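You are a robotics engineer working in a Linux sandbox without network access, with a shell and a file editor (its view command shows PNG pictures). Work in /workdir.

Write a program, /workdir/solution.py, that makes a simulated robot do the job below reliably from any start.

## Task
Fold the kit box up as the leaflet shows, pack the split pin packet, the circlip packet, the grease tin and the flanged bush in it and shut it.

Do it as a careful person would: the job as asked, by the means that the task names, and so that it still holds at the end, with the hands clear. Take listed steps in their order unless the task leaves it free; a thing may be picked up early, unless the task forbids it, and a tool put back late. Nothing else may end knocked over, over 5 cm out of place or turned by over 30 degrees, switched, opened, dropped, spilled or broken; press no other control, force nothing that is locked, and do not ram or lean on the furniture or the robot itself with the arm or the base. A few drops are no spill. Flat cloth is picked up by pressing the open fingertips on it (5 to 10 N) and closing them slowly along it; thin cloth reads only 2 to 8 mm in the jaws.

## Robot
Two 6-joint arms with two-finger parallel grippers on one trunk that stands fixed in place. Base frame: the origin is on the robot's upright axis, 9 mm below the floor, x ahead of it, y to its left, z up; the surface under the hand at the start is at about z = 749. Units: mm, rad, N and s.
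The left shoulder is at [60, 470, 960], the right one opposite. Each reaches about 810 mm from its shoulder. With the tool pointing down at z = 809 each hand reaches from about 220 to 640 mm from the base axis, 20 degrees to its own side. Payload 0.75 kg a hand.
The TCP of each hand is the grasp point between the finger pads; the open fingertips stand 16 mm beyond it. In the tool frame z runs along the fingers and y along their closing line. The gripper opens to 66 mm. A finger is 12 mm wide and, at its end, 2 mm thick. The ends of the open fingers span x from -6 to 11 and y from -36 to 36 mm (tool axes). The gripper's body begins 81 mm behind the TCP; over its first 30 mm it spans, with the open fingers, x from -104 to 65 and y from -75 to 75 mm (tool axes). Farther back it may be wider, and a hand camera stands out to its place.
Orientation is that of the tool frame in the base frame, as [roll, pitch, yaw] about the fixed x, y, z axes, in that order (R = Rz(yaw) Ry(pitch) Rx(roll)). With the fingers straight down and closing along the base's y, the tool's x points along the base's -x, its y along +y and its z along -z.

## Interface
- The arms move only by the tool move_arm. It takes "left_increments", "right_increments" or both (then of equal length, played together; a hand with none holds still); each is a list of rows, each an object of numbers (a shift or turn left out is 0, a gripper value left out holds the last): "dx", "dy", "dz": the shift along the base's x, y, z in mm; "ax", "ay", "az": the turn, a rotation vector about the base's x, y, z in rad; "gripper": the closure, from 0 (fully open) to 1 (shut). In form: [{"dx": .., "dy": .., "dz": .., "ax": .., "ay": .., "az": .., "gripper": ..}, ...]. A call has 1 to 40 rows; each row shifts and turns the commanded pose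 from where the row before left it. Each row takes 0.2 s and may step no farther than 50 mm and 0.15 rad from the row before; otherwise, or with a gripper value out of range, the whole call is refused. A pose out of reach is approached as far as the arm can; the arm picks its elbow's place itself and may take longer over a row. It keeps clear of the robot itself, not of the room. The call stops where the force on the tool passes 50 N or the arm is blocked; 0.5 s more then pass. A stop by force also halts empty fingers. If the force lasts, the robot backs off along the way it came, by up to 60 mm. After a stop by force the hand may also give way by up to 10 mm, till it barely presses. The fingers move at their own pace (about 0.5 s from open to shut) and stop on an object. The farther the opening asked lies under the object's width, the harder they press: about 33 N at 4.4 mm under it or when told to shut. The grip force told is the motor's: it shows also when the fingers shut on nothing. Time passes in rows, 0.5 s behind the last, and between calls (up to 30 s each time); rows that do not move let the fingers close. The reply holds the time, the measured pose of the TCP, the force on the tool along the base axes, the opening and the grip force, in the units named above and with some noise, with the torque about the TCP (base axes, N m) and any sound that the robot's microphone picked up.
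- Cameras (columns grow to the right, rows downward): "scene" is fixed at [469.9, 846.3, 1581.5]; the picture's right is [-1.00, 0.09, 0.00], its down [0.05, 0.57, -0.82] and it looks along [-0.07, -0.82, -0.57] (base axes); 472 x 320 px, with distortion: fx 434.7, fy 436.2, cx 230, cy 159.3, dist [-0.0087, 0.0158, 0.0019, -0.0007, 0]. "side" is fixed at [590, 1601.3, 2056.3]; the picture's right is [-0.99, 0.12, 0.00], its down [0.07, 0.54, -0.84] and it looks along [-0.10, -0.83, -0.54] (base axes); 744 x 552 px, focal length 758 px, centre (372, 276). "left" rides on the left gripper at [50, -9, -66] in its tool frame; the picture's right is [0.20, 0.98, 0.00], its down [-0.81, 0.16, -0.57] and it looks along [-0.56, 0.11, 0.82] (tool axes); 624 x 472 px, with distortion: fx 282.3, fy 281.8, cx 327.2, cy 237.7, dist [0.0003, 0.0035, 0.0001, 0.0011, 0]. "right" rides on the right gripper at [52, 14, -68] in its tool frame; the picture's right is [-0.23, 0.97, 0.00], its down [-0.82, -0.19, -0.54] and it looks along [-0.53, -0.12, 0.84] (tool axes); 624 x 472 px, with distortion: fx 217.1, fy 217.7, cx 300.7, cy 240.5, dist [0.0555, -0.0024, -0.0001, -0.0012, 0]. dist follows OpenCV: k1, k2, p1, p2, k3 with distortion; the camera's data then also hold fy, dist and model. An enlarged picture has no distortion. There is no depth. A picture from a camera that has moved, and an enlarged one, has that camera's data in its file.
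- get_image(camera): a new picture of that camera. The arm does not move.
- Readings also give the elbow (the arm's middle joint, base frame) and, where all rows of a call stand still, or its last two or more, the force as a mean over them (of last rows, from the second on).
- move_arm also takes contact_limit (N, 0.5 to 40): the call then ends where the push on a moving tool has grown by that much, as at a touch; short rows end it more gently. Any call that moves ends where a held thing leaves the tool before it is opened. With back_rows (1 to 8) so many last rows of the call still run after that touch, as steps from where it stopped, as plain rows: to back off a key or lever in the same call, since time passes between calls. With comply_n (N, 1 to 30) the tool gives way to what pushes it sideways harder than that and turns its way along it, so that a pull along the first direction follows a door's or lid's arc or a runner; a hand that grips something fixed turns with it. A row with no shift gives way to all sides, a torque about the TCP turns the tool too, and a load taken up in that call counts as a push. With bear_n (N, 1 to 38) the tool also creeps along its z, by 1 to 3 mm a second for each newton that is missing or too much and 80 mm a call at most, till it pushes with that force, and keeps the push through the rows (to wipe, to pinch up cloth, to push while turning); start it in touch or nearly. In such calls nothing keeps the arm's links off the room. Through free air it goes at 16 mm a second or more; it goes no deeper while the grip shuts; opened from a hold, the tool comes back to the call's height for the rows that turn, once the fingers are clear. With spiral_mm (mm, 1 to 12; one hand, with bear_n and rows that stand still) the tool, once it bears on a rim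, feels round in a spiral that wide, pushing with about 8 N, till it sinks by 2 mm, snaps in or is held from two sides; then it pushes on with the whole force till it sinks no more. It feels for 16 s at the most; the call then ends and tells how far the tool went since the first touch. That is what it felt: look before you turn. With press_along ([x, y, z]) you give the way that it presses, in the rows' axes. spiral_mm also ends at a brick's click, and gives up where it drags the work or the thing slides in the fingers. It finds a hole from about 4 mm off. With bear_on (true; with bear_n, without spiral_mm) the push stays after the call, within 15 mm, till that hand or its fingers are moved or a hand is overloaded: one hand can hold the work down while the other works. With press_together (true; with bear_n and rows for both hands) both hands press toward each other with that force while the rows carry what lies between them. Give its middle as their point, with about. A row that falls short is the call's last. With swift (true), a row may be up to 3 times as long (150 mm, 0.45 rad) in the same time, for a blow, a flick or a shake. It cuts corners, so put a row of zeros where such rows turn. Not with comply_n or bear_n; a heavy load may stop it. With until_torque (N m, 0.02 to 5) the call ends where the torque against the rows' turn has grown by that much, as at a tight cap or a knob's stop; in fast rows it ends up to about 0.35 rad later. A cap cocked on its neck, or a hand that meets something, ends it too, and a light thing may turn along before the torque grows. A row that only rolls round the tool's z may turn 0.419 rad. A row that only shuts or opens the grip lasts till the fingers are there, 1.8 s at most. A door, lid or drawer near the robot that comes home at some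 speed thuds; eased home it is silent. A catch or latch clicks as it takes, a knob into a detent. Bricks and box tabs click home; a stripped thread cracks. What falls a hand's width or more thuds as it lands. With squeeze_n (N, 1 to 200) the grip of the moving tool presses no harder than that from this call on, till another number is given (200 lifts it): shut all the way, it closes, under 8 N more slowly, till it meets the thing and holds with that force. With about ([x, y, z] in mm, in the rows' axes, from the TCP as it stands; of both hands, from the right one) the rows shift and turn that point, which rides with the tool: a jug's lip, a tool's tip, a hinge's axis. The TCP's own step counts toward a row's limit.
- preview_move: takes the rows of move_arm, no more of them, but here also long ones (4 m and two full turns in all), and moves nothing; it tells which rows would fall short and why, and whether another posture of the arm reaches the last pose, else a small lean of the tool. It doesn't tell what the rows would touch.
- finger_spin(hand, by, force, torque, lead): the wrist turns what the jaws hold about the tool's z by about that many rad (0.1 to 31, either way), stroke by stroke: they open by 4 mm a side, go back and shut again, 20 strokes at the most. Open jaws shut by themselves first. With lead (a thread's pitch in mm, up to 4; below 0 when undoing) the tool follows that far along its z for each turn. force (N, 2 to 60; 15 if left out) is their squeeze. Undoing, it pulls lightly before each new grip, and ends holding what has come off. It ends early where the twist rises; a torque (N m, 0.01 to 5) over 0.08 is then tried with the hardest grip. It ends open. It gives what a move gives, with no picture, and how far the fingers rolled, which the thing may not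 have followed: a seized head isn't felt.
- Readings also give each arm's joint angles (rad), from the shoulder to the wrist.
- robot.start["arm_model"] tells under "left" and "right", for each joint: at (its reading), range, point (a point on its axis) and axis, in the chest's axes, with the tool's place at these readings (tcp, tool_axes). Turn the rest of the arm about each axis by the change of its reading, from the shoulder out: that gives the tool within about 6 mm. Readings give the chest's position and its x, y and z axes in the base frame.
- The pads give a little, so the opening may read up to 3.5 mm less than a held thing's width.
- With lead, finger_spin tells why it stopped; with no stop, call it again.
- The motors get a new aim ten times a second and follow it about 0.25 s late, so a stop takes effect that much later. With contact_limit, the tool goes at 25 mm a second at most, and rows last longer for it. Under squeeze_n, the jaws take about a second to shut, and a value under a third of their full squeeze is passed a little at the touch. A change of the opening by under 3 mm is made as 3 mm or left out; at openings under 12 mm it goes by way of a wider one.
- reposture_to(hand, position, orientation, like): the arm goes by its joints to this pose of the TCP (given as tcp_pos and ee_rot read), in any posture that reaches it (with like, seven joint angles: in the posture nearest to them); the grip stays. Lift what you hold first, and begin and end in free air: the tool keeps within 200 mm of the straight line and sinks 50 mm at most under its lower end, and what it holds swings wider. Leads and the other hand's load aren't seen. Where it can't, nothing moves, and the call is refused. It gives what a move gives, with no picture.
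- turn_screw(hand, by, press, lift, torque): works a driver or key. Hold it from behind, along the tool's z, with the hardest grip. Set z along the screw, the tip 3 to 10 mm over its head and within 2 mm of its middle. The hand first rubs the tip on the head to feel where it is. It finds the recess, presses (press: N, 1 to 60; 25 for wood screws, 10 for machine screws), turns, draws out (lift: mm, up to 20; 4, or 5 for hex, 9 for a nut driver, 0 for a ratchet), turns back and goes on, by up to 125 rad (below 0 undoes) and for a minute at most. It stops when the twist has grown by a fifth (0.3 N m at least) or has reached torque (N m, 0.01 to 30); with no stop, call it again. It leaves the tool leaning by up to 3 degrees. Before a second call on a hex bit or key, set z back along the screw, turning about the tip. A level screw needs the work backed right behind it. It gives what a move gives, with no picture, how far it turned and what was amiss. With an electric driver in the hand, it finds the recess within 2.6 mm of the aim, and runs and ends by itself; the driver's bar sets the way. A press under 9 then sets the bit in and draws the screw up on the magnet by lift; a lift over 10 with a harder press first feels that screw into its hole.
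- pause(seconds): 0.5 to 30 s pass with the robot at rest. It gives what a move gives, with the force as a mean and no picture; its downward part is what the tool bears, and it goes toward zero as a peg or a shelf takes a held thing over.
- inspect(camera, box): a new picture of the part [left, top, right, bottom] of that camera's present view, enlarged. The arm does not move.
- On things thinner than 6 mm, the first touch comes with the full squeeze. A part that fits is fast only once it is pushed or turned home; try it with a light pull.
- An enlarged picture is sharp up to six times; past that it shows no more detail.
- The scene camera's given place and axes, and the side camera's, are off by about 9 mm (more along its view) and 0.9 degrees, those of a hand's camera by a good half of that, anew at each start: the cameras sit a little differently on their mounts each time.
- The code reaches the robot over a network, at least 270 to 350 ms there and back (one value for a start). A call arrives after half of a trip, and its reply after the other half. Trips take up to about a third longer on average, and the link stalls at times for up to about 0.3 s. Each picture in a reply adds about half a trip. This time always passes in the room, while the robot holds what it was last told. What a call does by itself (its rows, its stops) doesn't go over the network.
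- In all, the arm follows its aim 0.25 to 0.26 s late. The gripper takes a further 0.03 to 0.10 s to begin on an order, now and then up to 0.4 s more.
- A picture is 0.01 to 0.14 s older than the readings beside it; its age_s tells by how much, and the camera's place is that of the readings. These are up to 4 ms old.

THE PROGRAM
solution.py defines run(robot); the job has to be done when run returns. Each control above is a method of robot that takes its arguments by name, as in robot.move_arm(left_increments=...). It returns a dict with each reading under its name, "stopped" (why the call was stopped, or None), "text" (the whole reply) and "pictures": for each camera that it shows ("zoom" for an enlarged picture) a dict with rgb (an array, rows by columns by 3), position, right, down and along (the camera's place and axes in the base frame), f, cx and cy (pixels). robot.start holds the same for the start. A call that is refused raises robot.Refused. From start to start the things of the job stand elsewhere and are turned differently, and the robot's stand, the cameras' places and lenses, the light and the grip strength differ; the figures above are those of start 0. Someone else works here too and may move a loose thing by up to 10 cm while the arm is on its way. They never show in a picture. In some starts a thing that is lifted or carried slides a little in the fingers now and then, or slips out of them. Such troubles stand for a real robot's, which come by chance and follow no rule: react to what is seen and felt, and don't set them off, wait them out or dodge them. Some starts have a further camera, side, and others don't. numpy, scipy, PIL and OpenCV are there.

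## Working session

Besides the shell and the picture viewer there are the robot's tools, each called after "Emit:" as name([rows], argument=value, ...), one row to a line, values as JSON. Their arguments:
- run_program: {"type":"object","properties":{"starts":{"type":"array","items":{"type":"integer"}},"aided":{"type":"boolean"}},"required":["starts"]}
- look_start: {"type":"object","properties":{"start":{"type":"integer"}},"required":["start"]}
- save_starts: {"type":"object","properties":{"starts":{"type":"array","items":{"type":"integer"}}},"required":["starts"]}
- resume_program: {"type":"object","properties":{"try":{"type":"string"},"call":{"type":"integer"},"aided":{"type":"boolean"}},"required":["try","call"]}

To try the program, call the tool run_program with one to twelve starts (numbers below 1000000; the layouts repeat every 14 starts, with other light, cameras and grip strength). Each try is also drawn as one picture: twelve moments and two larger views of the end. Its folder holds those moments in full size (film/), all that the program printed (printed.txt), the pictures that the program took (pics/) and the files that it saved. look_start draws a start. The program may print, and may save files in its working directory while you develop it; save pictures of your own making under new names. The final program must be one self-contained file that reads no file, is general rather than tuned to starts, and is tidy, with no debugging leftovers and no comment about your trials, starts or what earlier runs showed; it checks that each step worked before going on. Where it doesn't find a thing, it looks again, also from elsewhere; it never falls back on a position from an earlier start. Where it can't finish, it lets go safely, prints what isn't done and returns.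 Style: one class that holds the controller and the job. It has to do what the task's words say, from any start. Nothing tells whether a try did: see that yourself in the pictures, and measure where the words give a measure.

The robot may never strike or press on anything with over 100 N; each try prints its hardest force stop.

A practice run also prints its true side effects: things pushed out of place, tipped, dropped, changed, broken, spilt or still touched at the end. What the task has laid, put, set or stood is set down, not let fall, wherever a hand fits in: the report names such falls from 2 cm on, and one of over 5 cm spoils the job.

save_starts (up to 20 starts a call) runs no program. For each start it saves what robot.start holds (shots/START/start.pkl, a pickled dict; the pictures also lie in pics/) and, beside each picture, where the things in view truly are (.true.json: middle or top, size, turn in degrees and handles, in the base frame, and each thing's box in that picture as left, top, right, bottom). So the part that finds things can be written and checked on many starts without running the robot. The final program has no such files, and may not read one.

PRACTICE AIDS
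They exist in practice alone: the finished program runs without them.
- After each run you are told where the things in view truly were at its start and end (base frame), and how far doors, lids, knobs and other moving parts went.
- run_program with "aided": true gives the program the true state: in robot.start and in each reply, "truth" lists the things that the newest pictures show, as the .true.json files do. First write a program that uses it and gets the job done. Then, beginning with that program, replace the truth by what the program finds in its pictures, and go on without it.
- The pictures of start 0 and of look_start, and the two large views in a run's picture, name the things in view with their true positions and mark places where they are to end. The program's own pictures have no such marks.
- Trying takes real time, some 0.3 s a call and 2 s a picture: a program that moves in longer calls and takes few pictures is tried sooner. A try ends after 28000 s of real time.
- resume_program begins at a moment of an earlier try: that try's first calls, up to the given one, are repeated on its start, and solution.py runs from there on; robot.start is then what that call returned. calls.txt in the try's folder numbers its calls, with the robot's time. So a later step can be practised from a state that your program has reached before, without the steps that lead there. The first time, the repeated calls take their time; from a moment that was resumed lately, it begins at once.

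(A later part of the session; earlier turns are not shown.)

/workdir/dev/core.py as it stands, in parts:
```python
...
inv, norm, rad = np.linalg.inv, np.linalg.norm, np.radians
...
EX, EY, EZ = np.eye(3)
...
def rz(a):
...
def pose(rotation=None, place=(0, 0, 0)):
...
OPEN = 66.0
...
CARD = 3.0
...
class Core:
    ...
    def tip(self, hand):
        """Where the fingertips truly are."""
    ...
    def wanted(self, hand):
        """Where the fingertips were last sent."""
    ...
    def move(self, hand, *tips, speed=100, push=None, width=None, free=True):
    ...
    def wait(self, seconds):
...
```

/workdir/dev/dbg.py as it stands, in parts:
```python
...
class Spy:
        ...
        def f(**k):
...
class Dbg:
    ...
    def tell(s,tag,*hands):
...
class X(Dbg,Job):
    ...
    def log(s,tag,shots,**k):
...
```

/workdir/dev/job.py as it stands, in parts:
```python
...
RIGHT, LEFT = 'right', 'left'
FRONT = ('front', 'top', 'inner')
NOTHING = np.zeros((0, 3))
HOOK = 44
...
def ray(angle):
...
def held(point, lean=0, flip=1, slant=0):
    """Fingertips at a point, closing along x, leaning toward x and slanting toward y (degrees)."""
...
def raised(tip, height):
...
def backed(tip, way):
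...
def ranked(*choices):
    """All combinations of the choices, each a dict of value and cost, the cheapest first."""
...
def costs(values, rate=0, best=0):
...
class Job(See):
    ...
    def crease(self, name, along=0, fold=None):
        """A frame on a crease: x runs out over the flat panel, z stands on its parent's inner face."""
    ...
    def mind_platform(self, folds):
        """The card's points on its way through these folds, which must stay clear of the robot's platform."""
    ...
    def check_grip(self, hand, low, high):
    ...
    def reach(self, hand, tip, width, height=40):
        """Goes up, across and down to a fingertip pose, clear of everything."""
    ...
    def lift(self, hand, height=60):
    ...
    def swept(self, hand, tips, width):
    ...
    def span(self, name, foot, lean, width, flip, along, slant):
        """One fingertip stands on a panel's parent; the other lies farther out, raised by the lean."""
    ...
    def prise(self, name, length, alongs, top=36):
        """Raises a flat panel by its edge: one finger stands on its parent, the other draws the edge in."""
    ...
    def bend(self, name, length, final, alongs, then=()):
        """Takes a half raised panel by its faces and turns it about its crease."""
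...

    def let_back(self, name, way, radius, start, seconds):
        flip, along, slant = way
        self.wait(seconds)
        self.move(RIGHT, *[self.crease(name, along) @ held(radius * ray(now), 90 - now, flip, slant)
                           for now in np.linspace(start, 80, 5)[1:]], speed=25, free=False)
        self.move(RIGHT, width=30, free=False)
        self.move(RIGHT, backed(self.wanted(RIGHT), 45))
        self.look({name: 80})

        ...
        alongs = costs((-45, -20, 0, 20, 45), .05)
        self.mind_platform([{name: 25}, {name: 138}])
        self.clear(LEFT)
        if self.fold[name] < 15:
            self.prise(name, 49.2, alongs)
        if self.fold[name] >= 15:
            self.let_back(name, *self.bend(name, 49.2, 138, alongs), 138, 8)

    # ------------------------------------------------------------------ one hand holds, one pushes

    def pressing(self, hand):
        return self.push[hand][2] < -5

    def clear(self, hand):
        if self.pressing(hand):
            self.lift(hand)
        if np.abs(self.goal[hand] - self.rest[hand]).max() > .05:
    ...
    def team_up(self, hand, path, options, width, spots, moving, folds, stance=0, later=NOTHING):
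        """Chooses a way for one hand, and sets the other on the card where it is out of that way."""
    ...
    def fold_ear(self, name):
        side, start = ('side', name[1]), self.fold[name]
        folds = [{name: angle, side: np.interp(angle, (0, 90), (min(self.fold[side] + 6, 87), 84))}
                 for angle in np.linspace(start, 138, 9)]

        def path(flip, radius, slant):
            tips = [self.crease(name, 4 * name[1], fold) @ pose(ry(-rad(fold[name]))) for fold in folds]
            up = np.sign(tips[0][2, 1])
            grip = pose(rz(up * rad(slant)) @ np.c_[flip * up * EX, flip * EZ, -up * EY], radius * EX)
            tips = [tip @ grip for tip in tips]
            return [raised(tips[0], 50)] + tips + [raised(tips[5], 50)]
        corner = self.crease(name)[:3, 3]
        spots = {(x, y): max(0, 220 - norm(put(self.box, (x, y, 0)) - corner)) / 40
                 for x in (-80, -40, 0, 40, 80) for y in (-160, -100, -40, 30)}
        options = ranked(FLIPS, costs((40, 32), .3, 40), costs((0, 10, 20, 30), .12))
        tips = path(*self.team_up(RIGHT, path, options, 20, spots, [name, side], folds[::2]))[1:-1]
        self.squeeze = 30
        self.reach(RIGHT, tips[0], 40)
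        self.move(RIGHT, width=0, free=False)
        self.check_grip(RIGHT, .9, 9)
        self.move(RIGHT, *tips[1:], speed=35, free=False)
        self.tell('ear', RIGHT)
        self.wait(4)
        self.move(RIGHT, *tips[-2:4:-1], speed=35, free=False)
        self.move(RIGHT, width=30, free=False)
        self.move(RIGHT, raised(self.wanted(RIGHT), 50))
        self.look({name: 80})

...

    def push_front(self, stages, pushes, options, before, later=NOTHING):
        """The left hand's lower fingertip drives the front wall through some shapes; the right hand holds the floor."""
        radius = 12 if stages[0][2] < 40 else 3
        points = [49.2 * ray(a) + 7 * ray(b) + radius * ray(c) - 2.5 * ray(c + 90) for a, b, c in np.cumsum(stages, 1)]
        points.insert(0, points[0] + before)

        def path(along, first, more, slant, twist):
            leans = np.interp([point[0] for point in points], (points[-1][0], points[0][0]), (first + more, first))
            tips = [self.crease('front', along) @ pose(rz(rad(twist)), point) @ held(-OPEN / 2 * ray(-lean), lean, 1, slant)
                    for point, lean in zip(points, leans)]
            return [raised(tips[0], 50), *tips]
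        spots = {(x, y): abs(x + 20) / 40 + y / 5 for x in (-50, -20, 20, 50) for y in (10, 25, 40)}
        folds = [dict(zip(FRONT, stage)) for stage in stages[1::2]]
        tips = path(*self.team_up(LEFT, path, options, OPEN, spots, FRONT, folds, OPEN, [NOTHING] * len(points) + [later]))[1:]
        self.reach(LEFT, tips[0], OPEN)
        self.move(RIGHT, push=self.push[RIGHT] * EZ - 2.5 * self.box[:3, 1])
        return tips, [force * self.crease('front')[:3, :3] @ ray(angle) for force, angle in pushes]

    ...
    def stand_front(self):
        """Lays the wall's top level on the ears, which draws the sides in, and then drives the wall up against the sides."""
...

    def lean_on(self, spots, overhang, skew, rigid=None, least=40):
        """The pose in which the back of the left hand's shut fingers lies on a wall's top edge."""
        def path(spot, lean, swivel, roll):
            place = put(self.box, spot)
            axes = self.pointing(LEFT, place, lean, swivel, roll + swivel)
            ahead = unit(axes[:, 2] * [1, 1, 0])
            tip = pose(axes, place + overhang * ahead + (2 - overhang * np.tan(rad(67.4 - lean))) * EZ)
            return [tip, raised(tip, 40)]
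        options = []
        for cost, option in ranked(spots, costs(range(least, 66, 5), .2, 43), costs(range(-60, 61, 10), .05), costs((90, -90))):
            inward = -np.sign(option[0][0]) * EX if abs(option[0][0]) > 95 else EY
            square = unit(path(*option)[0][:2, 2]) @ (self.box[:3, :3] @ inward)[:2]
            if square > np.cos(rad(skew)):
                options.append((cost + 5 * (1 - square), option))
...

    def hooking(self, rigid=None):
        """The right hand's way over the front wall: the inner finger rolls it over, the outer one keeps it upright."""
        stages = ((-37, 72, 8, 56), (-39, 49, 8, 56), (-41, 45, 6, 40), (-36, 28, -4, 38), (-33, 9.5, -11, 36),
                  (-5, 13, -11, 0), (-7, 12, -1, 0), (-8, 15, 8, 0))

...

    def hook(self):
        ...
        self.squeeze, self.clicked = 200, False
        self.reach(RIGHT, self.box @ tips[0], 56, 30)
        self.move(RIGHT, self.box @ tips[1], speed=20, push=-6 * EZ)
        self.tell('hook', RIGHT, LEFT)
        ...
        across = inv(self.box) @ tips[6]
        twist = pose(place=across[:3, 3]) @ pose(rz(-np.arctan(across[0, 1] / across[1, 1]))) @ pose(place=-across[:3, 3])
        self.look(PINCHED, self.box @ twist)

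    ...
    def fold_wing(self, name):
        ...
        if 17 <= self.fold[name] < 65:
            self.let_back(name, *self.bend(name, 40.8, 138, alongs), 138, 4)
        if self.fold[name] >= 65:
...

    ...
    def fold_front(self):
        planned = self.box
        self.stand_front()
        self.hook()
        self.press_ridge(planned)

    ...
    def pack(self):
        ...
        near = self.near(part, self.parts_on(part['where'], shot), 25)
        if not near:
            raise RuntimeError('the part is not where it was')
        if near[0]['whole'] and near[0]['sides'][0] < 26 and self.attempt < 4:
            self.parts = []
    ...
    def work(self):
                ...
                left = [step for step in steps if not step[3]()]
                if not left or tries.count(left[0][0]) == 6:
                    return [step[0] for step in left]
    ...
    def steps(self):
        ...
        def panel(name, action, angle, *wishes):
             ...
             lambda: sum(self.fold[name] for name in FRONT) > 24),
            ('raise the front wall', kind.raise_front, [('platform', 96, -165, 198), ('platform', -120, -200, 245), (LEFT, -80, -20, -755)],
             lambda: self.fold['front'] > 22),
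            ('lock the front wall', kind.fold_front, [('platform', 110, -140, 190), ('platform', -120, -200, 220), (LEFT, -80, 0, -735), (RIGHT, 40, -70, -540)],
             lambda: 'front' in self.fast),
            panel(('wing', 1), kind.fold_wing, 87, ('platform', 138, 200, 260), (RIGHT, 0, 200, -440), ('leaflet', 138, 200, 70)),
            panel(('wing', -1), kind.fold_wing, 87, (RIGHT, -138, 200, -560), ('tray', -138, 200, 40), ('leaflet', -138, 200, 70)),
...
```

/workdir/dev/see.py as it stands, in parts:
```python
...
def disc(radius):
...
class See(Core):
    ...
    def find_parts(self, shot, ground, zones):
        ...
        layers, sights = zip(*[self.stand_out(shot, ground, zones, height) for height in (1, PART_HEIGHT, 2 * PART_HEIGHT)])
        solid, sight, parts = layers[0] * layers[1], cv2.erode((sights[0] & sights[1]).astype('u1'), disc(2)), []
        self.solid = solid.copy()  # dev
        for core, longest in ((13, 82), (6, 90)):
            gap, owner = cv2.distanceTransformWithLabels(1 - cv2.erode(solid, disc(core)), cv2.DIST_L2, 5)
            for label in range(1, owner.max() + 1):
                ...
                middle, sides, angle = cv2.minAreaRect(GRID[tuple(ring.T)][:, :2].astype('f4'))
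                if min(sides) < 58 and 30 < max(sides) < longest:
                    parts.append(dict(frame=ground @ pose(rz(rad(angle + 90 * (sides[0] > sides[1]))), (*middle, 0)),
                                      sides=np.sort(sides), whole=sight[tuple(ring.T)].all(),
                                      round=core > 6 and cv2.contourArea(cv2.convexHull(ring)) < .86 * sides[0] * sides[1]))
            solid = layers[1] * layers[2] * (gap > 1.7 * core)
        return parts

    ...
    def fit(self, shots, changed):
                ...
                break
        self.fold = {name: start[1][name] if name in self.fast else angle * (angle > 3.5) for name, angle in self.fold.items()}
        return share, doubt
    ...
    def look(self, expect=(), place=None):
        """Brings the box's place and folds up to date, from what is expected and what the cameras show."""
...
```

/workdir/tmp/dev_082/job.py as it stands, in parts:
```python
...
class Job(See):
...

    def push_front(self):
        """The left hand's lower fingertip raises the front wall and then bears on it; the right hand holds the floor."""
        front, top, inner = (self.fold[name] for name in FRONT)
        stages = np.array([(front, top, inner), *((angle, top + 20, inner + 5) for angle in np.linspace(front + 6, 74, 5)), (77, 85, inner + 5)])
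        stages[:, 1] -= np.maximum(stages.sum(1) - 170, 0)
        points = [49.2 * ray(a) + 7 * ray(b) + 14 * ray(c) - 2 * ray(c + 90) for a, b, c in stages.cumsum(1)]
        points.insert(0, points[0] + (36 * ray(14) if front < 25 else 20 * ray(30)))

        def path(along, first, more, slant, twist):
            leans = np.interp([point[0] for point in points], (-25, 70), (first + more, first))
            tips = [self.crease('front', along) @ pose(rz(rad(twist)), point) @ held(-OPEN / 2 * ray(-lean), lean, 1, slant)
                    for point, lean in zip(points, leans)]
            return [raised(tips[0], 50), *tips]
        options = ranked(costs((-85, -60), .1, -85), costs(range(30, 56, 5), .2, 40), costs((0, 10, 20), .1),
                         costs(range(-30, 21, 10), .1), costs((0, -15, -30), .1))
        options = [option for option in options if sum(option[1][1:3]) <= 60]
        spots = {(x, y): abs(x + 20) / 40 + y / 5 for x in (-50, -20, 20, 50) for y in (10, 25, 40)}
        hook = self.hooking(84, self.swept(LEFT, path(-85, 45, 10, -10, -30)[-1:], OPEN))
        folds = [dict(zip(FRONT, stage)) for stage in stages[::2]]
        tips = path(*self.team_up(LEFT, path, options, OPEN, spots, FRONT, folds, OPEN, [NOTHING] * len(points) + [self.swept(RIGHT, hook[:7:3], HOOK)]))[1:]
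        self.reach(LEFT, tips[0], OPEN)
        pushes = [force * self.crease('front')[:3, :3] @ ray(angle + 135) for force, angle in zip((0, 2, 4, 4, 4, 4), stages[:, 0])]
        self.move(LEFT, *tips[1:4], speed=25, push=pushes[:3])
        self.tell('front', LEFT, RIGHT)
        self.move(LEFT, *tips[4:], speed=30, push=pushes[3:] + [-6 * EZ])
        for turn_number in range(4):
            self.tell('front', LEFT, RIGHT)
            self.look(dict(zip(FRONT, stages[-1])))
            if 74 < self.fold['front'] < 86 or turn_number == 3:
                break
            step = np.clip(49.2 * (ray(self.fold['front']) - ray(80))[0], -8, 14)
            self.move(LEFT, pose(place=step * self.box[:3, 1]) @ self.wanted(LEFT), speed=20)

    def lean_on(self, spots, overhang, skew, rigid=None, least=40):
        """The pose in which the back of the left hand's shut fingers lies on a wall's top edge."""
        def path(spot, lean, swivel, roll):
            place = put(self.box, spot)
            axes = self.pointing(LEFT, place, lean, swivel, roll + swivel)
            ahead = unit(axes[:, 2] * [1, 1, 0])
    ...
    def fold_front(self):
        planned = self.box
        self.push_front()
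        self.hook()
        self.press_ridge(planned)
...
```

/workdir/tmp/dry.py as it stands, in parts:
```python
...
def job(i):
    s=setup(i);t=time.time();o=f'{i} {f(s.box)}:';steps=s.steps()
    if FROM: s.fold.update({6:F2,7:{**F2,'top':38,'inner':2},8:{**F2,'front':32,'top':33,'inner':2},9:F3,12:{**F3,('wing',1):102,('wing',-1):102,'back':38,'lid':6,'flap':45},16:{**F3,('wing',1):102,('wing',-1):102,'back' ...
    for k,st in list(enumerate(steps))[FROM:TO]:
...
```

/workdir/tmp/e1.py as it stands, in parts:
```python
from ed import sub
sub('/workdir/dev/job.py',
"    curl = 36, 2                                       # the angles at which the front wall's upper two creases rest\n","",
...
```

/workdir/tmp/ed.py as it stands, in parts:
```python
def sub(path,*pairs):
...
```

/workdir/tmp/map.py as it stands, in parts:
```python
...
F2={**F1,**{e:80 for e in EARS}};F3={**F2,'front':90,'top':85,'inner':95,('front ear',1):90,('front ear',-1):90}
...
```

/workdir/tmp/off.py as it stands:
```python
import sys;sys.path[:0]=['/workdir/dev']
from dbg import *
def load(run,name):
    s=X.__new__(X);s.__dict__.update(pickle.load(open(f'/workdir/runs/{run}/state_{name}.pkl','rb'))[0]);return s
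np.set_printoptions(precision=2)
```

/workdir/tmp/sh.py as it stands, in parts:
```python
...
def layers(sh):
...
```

```bash
cd /workdir/tmp; mkdir -p dev_084; cp ../dev/*.py dev_084/; cat > e2.py <<'E'
from ed import sub
sub('/workdir/dev/job.py',
("    def push_front(","    def lean_on("),'''    def push_front(self):
        """The left hand's lower fingertip raises the front wall against the sides and bears on it; the right hand holds the floor."""
        front, top, inner = (self.fold[name] for name in FRONT)
        stages = np.array([(front, top, inner), *((angle, top + 20, inner + 5) for angle in np.linspace(front + 6, 74, 5)), (86, 80, inner + 5)])
        stages[:, 1] = np.minimum(stages[:, 1], np.maximum(167 - inner - stages[:, 0], top))
        points = [49.2 * ray(a) + 7 * ray(b) + (14 if inner < 40 else 3) * ray(c) - 2 * ray(c + 90) for a, b, c in stages.cumsum(1)]
        points.insert(0, points[0] + (36 * ray(14) if front < 20 else max(38 * ray(front + top + inner)[0] + 14, 20) * EX))

        def path(along, first, more, slant, twist):
            leans = np.interp([point[0] for point in points], (-25, 70), (first + more, first))
            tips = [self.crease('front', along) @ pose(rz(rad(twist)), point) @ held(-OPEN / 2 * ray(-lean), lean, 1, slant)
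                    for point, lean in zip(points, leans)]
            return [raised(tips[0], 50), *tips]
        options = ranked(costs((-85, -60), .1, -85), costs(range(30, 56, 5), .2, 40), costs((0, 10, 20), .1),
                         costs(range(-30, 21, 10), .1), costs((0, -15, -30), .1))
        options = [option for option in options if sum(option[1][1:3]) <= 60]
        spots = {(x, y): abs(x + 20) / 40 + y / 5 for x in (-50, -20, 20, 50) for y in (10, 25, 40)}
        hook = self.hooking(self.swept(LEFT, path(-85, 45, 10, -10, -30)[-1:], OPEN))
        folds = [dict(zip(FRONT, stage)) for stage in stages[::2]]
        tips = path(*self.team_up(LEFT, path, options, OPEN, spots, FRONT, folds, OPEN, [NOTHING] * len(points) + [self.swept(RIGHT, hook[:6:2], HOOK)]))[1:]
        self.reach(LEFT, tips[0], OPEN)
        self.move(RIGHT, push=self.push[RIGHT] * EZ - 2.5 * self.box[:3, 1])
        pushes = [force * self.crease('front')[:3, :3] @ ray(angle + 135) for force, angle in zip((0, 2, 4, 4, 4, 4), stages[:, 0])]
        self.move(LEFT, *tips[1:4], speed=25, push=pushes[:3])
        self.tell('front', LEFT, RIGHT)
        self.move(LEFT, *tips[4:], speed=30, push=pushes[3:] + [2 * self.box[:3, 1] - 6 * EZ])
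        self.tell('front', LEFT, RIGHT)
        self.move(LEFT, self.tip(LEFT), speed=10, push=self.box[:3, 1] - 9 * EZ)
        self.tell('front', LEFT, RIGHT)
        if not 42 < (self.tip(LEFT) - self.box)[2, 3] - OPEN / 2 * abs(self.tip(LEFT)[2, 1]) < 72:
            raise RuntimeError('the finger is not on the front wall')
        self.lift(RIGHT)
        self.look({'front': 89, 'top': (stages[-1, 1] + top + 25) / 2, 'inner': inner + 3})
        self.tell('front', LEFT)
        if self.fold['front'] < 68:
            raise RuntimeError('the front wall is not up')

''',
"stages = ((-37, 72, 8, 56), (-39, 49, 8, 56),","stages = ((-26, 82, 8, 56), (-36, 65, 8, 56), (-39, 49, 8, 56),",
("        self.reach(RIGHT, self.box @ tips[0], 56, 30)","        twist = pose(place=across"),'''        self.reach(RIGHT, self.box @ tips[0], 56, 20)
        self.move(RIGHT, *self.box @ tips[1:3], speed=20, push=np.outer((4, 6), -EZ))
        self.tell('hook', RIGHT, LEFT)
        for force in (2, 4, 6):
            self.move(RIGHT, self.wanted(RIGHT), self.box @ tips[3], speed=10, push=force * self.box[:3, 1] - 8 * EZ, width=(self.width[RIGHT], 40))
            self.tell('hook', RIGHT)
            self.look({'front': 89, 'top': 82, 'inner': 20, ('front ear', 1): 90, ('front ear', -1): 90})
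            if (tips[3] - inv(self.box) @ self.tip(RIGHT))[1, 3] < 8:
                break
        else:
            raise RuntimeError('the front wall does not come upright')
        self.move(RIGHT, self.wanted(RIGHT), *self.box @ tips[4:6], speed=15, push=np.outer((8, 8, 3), -EZ) + self.box[:3, 1], width=(40, 36, 36))
        self.tell('hook', RIGHT)
        self.move(LEFT, raised(self.tip(LEFT), 8), speed=8, push=(0, 0, 0), free=False)
        self.move(LEFT, backed(raised(self.wanted(LEFT), 10), 50))
        shut, upright, rocked = self.box @ tips[6:]
        self.move(RIGHT, shut, speed=20, width=0, push=-EZ)
        self.tell('hook', RIGHT)
        self.move(RIGHT, upright, speed=20)
        for _ in range(3):
            self.tell('hook', RIGHT)
            if self.dry or self.now['right_gripper_width'] < 14:
                break
            self.move(RIGHT, rocked, upright, speed=20)
        self.check_grip(RIGHT, 7, 24)
        across = tips[7]
''',
"        self.stand_front()\n","        self.push_front()\n",
("            ('raise the front wall'","             lambda: 'front' in self.fast"),"""            ('lock the front wall', kind.fold_front,
             [('platform', 96, -165, 198), ('platform', -120, -200, 245), (LEFT, -80, 0, -750), (RIGHT, 40, -70, -540)],
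""",
("    def let_back(","    # ------------------------------------------------------------------ one hand holds"),'''    def overfold(self, name, way, radius, angle):
        """Sets the lower finger down on the floor; the opening then tells how far the upper one bends the panel."""
        point = radius * ray(angle) + CARD / 2 * ray(angle - 90)
        width = (point[2] - CARD) / np.sin(rad(48))
        self.squeeze = 200
        self.move(RIGHT, self.span(name, (point - width * ray(48))[0], 48, width, *way), speed=10, push=-13 * EZ, width=width)
        self.tell('over', RIGHT)

    def let_back(self, name, way, radius, rest, also=()):
        flip, along, slant = way
        tips = [self.crease(name, along) @ held(radius * ray(now), 90 - now, flip, slant) for now in np.linspace(132, rest, 5)]
        self.wait(5)
        self.move(RIGHT, tips[0], speed=12, push=(0, 0, 0), free=False)
        self.move(RIGHT, *tips[1:], speed=25, free=False)
        self.move(RIGHT, width=30, free=False)
        self.move(RIGHT, backed(self.wanted(RIGHT), 45))
        self.look({name: rest, **dict(also)})

    def fold_side(self, name):
        """A side is bent so far that it springs back to upright; its ears give way outward meanwhile."""
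        alongs = costs((-45, -20, 0, 20, 45), .05)
        self.mind_platform([{name: 25}, {name: 138}])
        self.clear(LEFT)
        if self.fold[name] < 15:
            self.prise(name, 49.2, alongs)
        if self.fold[name] >= 15:
            way, radius = self.bend(name, 49.2, 138, alongs)
            self.overfold(name, way, radius, 153)
            self.let_back(name, way, radius, 89, {(ear, name[1]): -20 for ear in ('front ear', 'back ear')})

''',
"self.let_back(name, *self.bend(name, 40.8, 138, alongs), 138, 4)","self.let_back(name, *self.bend(name, 40.8, 138, alongs), 80)",
"""        side, start = ('side', name[1]), self.fold[name]
""","""        side, start = ('side', name[1]), max(self.fold[name], self.fold[name] / 3)
""",
"(min(self.fold[side] + 6, 87), 84))}","(min(self.fold[side] + 6, 88), 87))}",
"        self.reach(RIGHT, tips[0], 40)\n","        self.reach(RIGHT, tips[0], 40 - min(start, 0))\n",
)
sub('/workdir/dev/see.py',"angle * (angle > 3.5) for name, angle in self.fold.items()}","angle * (angle > 3.5 or start[1][name] < 0)\n                     for name, angle in self.fold.items()}")
sub('dry.py',"8:{**F2,'front':32,'top':33,'inner':2},9:F3,12:","8:F3,11:",",16:{",",15:{")
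E
python e2.py; grep -n "^F1\|F1=" map.py; FROM=7 TO=8 timeout 570 python dry.py 7 11 13 12 5 9 3 0
```

```text
11:F1={('side',1):80,('side',-1):80};EARS=[(e,k) for e in('back ear','front ear') for k in(1,-1)]Traceback (most recent call last):
  File "/workdir/tmp/dry.py", line 1, in <module>
    from map import *
  File "/workdir/tmp/map.py", line 22, in <module>
    STEPS.update(rise=({**F2,'top':33,'inner':2},X.raise_front),lock=({**F2,'front':38,'top':36,'inner':2},X.fold_front))
                                                 ^^^^^^^^^^^^^
AttributeError: type object 'X' has no attribute 'raise_front'. Did you mean: 'push_front'?
```

```bash
cd /workdir/tmp; sed -i '22d' map.py; sed -i "s/F1={('side',1):80,('side',-1):80}/F1={('side',1):89,('side',-1):89}/" map.py; TO=8 timeout 575 python dry.py 7 11 13 12 5 9 3 0
```

```text
7 (355,-266,-106): rs13 ls9 ->(362,-248,-110)[2] rbe6 lbe6 rfe6 ->(362,-296,-140)[1] lfe8 ->(362,-308,-150)[3] cfw3 ->(386,-224,-110)[3]!0 lfw4 87s
11 (343,-208,-101): rs11 ->(350,-236,-115)[1] ls6 rbe6 lbe6 ->(350,-188,-90)[4] rfe5 ->(338,-272,-165)[1] lfe8 ->(350,-296,-160)[5] cfw4 ->(350,-236,-150)[14] lfw-2 181s
13 (362,-285,-101): rs17 ls17 ->(374,-236,-95)[3] rbe3 ->(362,-248,-105)[4] lbe3 ->(374,-260,-105)[2] rfe5 ->(374,-308,-140)[5] lfe9 cfw1 ->(386,-260,-115)[2] lfw5 126s
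12 (314,-124,-106): ->(362,-164,-100)[1] rs15 ls14 rbe13 ->(374,-200,-140)[1] lbe18 ->(398,-224,-150)[1] rfe11 lfe13 cfw8 lfw4 88s
5 (402,-77,-121): ->(374,-200,-120)[1] rs12 ls15 rbe18 lbe17 rfe10 ->(362,-200,-150)[1] lfe10 cfw9 lfw7 42s
9 (357,-153,-129): ->(362,-200,-105)[1] rs18 ls15 rbe9 lbe9 rfe13 ->(338,-188,-165)[1] lfe9 cfw8 lfw10 24s
3 (308,-150,-95): ->(374,-224,-100)[1] rs17 ls17 rbe8 ->(386,-236,-125)[1] lbe17 rfe13 ->(374,-212,-150)[2] lfe12 cfw6 lfw6 51s
0 (269,-138,-136): ->(350,-248,-100)[1] rs17 ls17 ->(386,-200,-125)[1] rbe18 lbe16 rfe14 ->(398,-200,-125)[5] lfe3 cfw7 lfw10 58s
```

```bash
cd /workdir; awk '/^STEP 12/{c=1} c' runs/084_start165/full.txt | grep -v "choose" | cut -c1-330; ls runs/084_start165 | grep -E "scan|near|laid"; cat tmp/pv.py
```

```text
STEP 12 pack part 1 of 4 t=1550 call 646
   scan 0.88 [(array([277.,   7.]), array([36., 38.]), True, 'tray'), (array([309., 100.]), array([46., 47.]), True, 'tray'), (array([378., -15.]), array([46., 58.]), False, 'tray'), (array([404.,  76.]), array([44., 72.]), False, 'tray')]
   {'limits': 1258, 'card': 2}
   part [275.    8.7] [36. 37.] True
[674] grip: box[0 0 0] y0 t0 | r [ -68.8 -182. 11.3] e[ 1.9 0.2 -1.7] F[-1 -1 2] w30 g9
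[682] look 0.58 BAD Rbe 76/84: box[-1 0 0] y0 t0 Rbe=84
[684] laid: box[-1 0 0] y0 t0 | r [ 2.9 31.3 10.5] e[ 2.9 -0.7 -2. ] F[0 1 1] w30 g10
   seen [ 4.  32.5  3. ] [33.2 34.6]
STEP 13 pack part 2 of 4 t=1631 call 688
   {'limits': 627, 'card': 3}
   part [308.  104.2] [45. 48.] True
[702] grip: box[-1 0 0] y0 t0 | r [-152. -245.6 11.3] e[-2. -0.5 2.8] F[1 0 2] w0 g26
pack part 2 of 4: the part is not in the fingers
[711] look 0.60: box[-1 0 0] y0 t0
[725] review: box[0 0 0] y0 t0
STEP 13 pack part 2 of 4 t=1698 call 725
   scan 0.84 [(array([405.,  77.]), array([44., 72.]), False, 'tray'), (array([326.,  17.]), array([45., 50.]), True, 'bench')]
   {'limits': 2160}
   part [404.   82.4] [44.7 74.3] True
[762] grip: box[0 0 0] y0 t0 | r [-221.7 -176.3 9.8] e[-2.3 -0.5 0.9] F[3 2 1] w43 g8
  slip stop 5
pack part 2 of 4: the part is not in the fingers
[772] look 0.58: box[-1 0 0] y0 t0
[788] review: box[0 0 0] y0 t0
STEP 13 pack part 2 of 4 t=1810 call 788
   scan 0.76 [(array([325.,  11.]), array([46., 47.]), True, 'tray'), (array([376., -14.]), array([46., 62.]), False, 'tray'), (array([405.,  76.]), array([44., 73.]), False, 'tray')]
pack part 2 of 4: the part is not where it was
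[818] look 0.56: box[-1 0 0] y0 t0
[835] review: box[0 0 0] y0 t0
STEP 13 pack part 2 of 4 t=1890 call 835
   scan 0.87 [(array([326.,  12.]), array([46., 46.]), True, 'tray'), (array([375., -14.]), array([47., 64.]), False, 'tray'), (array([406.,  76.]), array([44., 72.]), False, 'tray')]
   {'limits': 627, 'card': 3}
pack part 2 of 4: the part is not where it was
[863] look 0.57: box[-1 1 0] y0 t0
[879] review: box[0 0 0] y0 t0
STEP 13 pack part 2 of 4 t=1963 call 879
ERROR SystemError('enough') [('run', 7), ('go', 128), ('work', 1199), ('begin', 126)]
log_0655_scan.pkl
log_0666_near.pkl
log_0688_laid.pkl
log_0694_near.pkl
log_0736_scan.pkl
log_0755_near.pkl
log_0798_scan.pkl
log_0809_near.pkl
log_0843_scan.pkl
log_0854_near.pkl
from pe import *
ims=[]
for a in sys.argv[1:]:
    f=glob.glob('../runs/'+a.replace(':','*/log_*').replace('@','_start')+'*.pkl')[0];s,shot,o=run(f);print(o)
    g=lattice([(-130,130)]*2+[(0,0)],2/3);n=int(len(g)**.5);g=g.reshape(n,n,3)
    sp=s.pixels(shot,put(inv(shot['pose'])@s.tray,g+8*EZ)).astype('f4')
    im=cv2.remap((shot['rgb']*(.6+.4*shot['free'][...,None])).astype('u1'),sp,None,cv2.INTER_CUBIC)
    m=cv2.resize(s.solid[110:371,110:371],(n,n),interpolation=0);cv2.drawContours(im,cv2.findContours(m,0,1)[0],-1,(255,0,255),1);ims.append(im)
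grid(ims,3)
```

```bash
cd /workdir/tmp; cat pe.py; python pv.py 084@165:0736 084@165:0809 084@165:0854
```

```text
from lk import *
import glob
PN=('split pin packet','circlip packet','grease tin','flanged bush')
def run(f):
    s,d=loadlog(f);shot=d['shots'][0];s.tray=d['tray']
    if 'scan' in f:
        t=s.find_tray([shot],s.tray,300);s.tray=s.tray if t is None else t
    P=s.parts_on(os.environ.get('W','tray'),shot);o='';T={n:put(d['off'],t['centre']) for n,t in d['things'].items() if n in PN}
    T={n:c for n,c in T.items() if (np.abs(put(inv(s.tray),c))[:2]<TRAY[:2]).all()}
    for n,c in T.items():
        m=[p for p in P if norm(p['frame'][:2,3]-c[:2])<15]
        z=sorted(d['things'][n]['size'][:2])
        o+=f" {n[:4]}:"+(f"{norm(m[0]['frame'][:2,3]-c[:2]):.0f}/{m[0]['sides'][0]-z[0]:+.0f}{m[0]['sides'][1]-z[1]:+.0f}"+'!'*int(m[0]['round']!=(n in PN[2:]))+'?'*(not m[0]['whole']) if m else 'MISS')
    o+=' extra'*sum(all(norm(p['frame'][:2,3]-c[:2])>=15 for c in T.values()) for p in P)
    return s,shot,o
if __name__=='__main__':
    for f in sorted(glob.glob(sys.argv[1])): print(f.split('start')[1][:-4].replace('/log',''),run(f)[2])Traceback (most recent call last):
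  File "/workdir/tmp/pv.py", line 1, in <module>
    from pe import *
  File "/workdir/tmp/pe.py", line 1, in <module>
    from lk import *
  File "/workdir/tmp/lk.py", line 2, in <module>
    run=sys.argv[1];n=int(sys.argv[2])
                      ~~~^^^^^^^^^^^^^
ValueError: invalid literal for int() with base 10: '084@165:0809'
```

View /workdir/tmp/m.png

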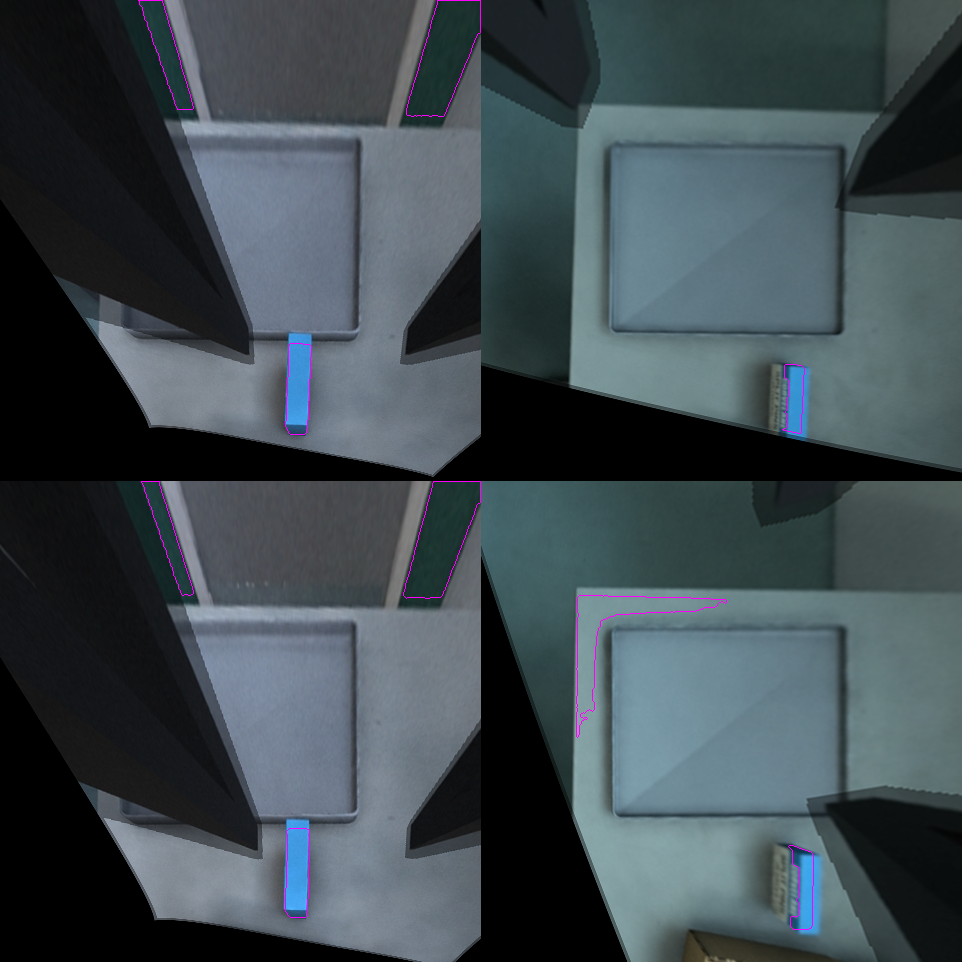

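```bash
cd /workdir/tmp; mv lk.py lk1.py; grep -l "from lk import" *.py; cat ev.py | head -30; sed -n 1,10p map.py; cat mont.py
```

```text
ev.py
pe.py
pl.py
import os;os.environ['OMP_NUM_THREADS']=os.environ['OPENBLAS_NUM_THREADS']='1'
from lk import *
from multiprocessing import Pool
cv2.setNumThreads(1)
def prep(f):
    s,d=loadlog(f)
    if os.environ.get('NOSIDE'): d['shots']=[x for x in d['shots'] if x['name']!='side']
    for x in d['shots']:
        if x['name'] not in HANDS and '/075' in f:
            L=put(inv(x['pose']),PLATFORM);L[:,2]=np.maximum(L[:,2],3);cv2.fillConvexPoly(x['free'],cv2.convexHull(np.clip(s.pixels(x,L),-2e4,2e4).astype('i4')),0)
    return s,d
def one(f):
    s,d=prep(f);t=time.time();g=dict(s.fold);share,doubt=s.fit(d['shots'],list(d['expect']));t=time.time()-t
    e=None if d['B'] is None else s.apart(d['B'],s.box)
    return f,share,e,{k:(s.fold[k],v,g[k],k in d['expect'],doubt[k]) for k,v in d['F'].items()},t
if __name__=='__main__':
    fs=sys.argv[1:];LIM=float(os.environ.get('LIM',6))
    with Pool(2) as p: R=p.map(one,fs,1)
    n=0
    for f,share,e,F,t in R:
        bad=[f"{short(k)}{'*'*c} {a:.0f}/{v:.0f}(g{g:.0f})" for k,(a,v,g,c,db) in F.items() if abs(a-v)>LIM];n+=len(bad)
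        if bad or (e or 0)>3: print(f.split('start')[1].replace('/log_',' ')[:-9],'%.2f'%share,'e%.0f'%(e or 0),*bad)
    print('bad',n,'of',sum(len(r[3]) for r in R),'time %.1f'%np.mean([r[4] for r in R]),'share',np.percentile([r[1] for r in R],[5,50]).round(2),'pose',np.percentile([r[2] for r in R if r[2]],[50,90]))
import os;os.environ['OMP_NUM_THREADS']=os.environ['OPENBLAS_NUM_THREADS']='1'
import sys,time,copy;sys.path[:0]=['/workdir/tmp']
from off import *
from multiprocessing import Pool
base=load('074_start103','cal');base.dry=True;base.rest={'left':np.array([-.55,-.2,1.85,0,1.45,0]),'right':np.array([.3,-.2,1.85,0,1.45,0])}
def fresh(x,y,yaw,fold):
    s=copy.copy(base)
    for k in('goal','push','width','fold'): setattr(s,k,dict(getattr(base,k)))
    s.zero={h:np.zeros(6) for h in HANDS}
    s.box=pose(rz(rad(yaw)),(x,y,738));s.fold.update(fold);return s
import sys
from PIL import Image, ImageDraw
def mont(fs,out,n=3,s=1.0,label=True):
    ims=[Image.open(f).convert('RGB') for f in fs]
    ims=[im.resize((int(im.size[0]*s),int(im.size[1]*s)),Image.LANCZOS) for im in ims]
    w=max(i.size[0] for i in ims);h=max(i.size[1] for i in ims)
    W=Image.new('RGB',(w*n,h*((len(ims)+n-1)//n)))
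    for i,im in enumerate(ims):
        W.paste(im,((i%n)*w,(i//n)*h))
        if label: ImageDraw.Draw(W).text(((i%n)*w+3,(i//n)*h+3),fs[i].replace('runs/','').replace('pics/','')[-40:],fill=(255,255,0))
    W.save(out)
if __name__=='__main__':
    mont(sys.argv[4:],sys.argv[1],int(sys.argv[2]),float(sys.argv[3]))
```

```bash
cd /workdir/tmp; cat off.py; cat > lk.py <<'E'
from off import *
import glob
def loadlog(f):
    d=pickle.load(open(f,'rb'));run=f.split('/')[-2];n=int(f.split('log_')[1][:4])
    ns=[int(g.split('state_')[1][:-4]) for g in glob.glob(f'/workdir/runs/{run}/state_[0-9]*.pkl')]
    s=load(run,str(max([k for k in ns if k<=n] or [min(ns)])));s.box,s.fold=d['box'],dict(d['fold'])
    for x in d['shots']:
        im=cv2.imdecode(x['png'],-1);x['rgb'],x['free']=np.ascontiguousarray(im[...,:3]),im[...,3].astype('f4');image=x['rgb'].astype('f4')
        x['tan']=cv2.GaussianBlur(image[...,0]-image[...,2],(0,0),.8);x['hue']=cv2.GaussianBlur(x['tan']/(image.sum(2)+60),(0,0),1.5)
        x['light']=np.log(cv2.GaussianBlur(image.sum(2),(0,0),.7)+30)
    return s,d
def grid(ims,n):
    h,w=max(i.shape[0] for i in ims),max(i.shape[1] for i in ims);W=np.zeros((h*-(-len(ims)//n),w*n,3),'u1')
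    for k,i in enumerate(ims): W[k//n*h:k//n*h+i.shape[0],k%n*w:k%n*w+i.shape[1]]=i
    cv2.imwrite('/workdir/tmp/m.png',W[...,::-1])
E
python pv.py 084@165:0736 084@165:0809 084@165:0854
```

```text
import sys;sys.path[:0]=['/workdir/dev']
from dbg import *
def load(run,name):
    s=X.__new__(X);s.__dict__.update(pickle.load(open(f'/workdir/runs/{run}/state_{name}.pkl','rb'))[0]);return s
np.set_printoptions(precision=2)
 spli:2/+1+1 circ:MISS grea:MISS
 spli:0/+0-2? circ:MISS grea:MISS
 spli:2/+0+0? circ:MISS grea:MISS
```

View /workdir/tmp/m.png

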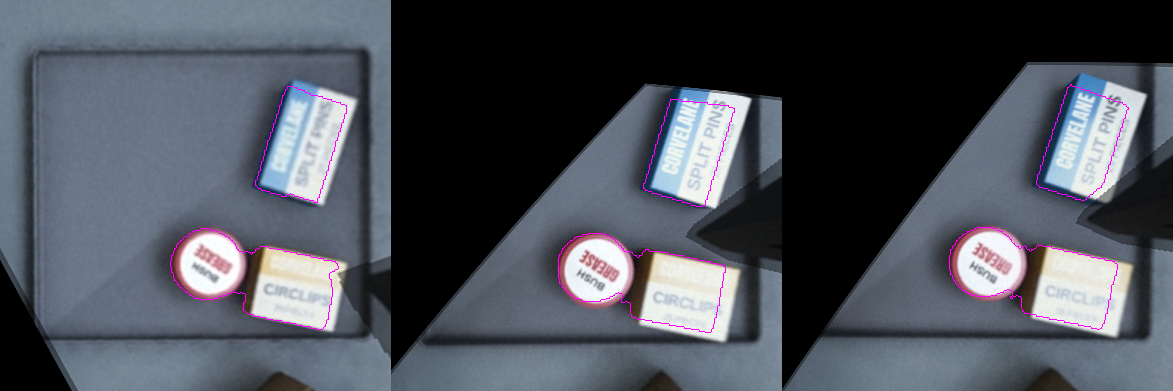

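```bash
cd /workdir/tmp; cat > e3.py <<'E'
from ed import sub
sub('/workdir/dev/see.py',
("        solid, sight, parts = layers[0]","            gap, owner = cv2"),'''        flat, sight, parts = layers[0] * layers[1], cv2.erode((sights[0] & sights[1]).astype('u1'), disc(2)), []
        on_edge = layers[1] * layers[2] * (1 - cv2.dilate(cv2.erode(flat, disc(13)), disc(22)))
        self.solid = flat.copy()  # dev
        for solid, core, longest in ((flat, 13, 78), (flat, 16, 78), (flat, 18, 82), (flat, 13, 82), (on_edge, 6, 90)):
''',
"""                if min(sides) < 58 and 30 < max(sides) < longest:
""","""                if min(sides) < 58 and 30 < max(sides) < longest:
                    solid[blob > 0] = 0
""",
"            solid = layers[1] * layers[2] * (gap > 1.7 * core)\n","")
sub('/workdir/dev/job.py',
"""        if not near:
            raise RuntimeError('the part is not where it was')
""","""        if not near and self.attempt < 2:
            raise RuntimeError('the part is not where it was')
        near = near or [part]
""",
"tries.count(left[0][0]) == 6","tries.count(left[0][0]) == 8")
E
python e3.py; python pv.py 084@165:0736 084@165:0809 084@165:0854; python pe.py '../runs/08[124]*/log_*_[sn][ce]a[nr].pkl' | grep -E "MISS|extra|!" | wc -l; python pe.py '../runs/08[124]*/log_*_scan.pkl' | grep -E "MISS|extra|!"
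```

```text
 spli:2/+1+1 circ:1/+2+8? grea:4/+1+4
 spli:0/+0-2? circ:4/+2+12 grea:2/+0+2
 spli:2/+0+0? circ:4/+2+12 grea:1/+0+2
58
```

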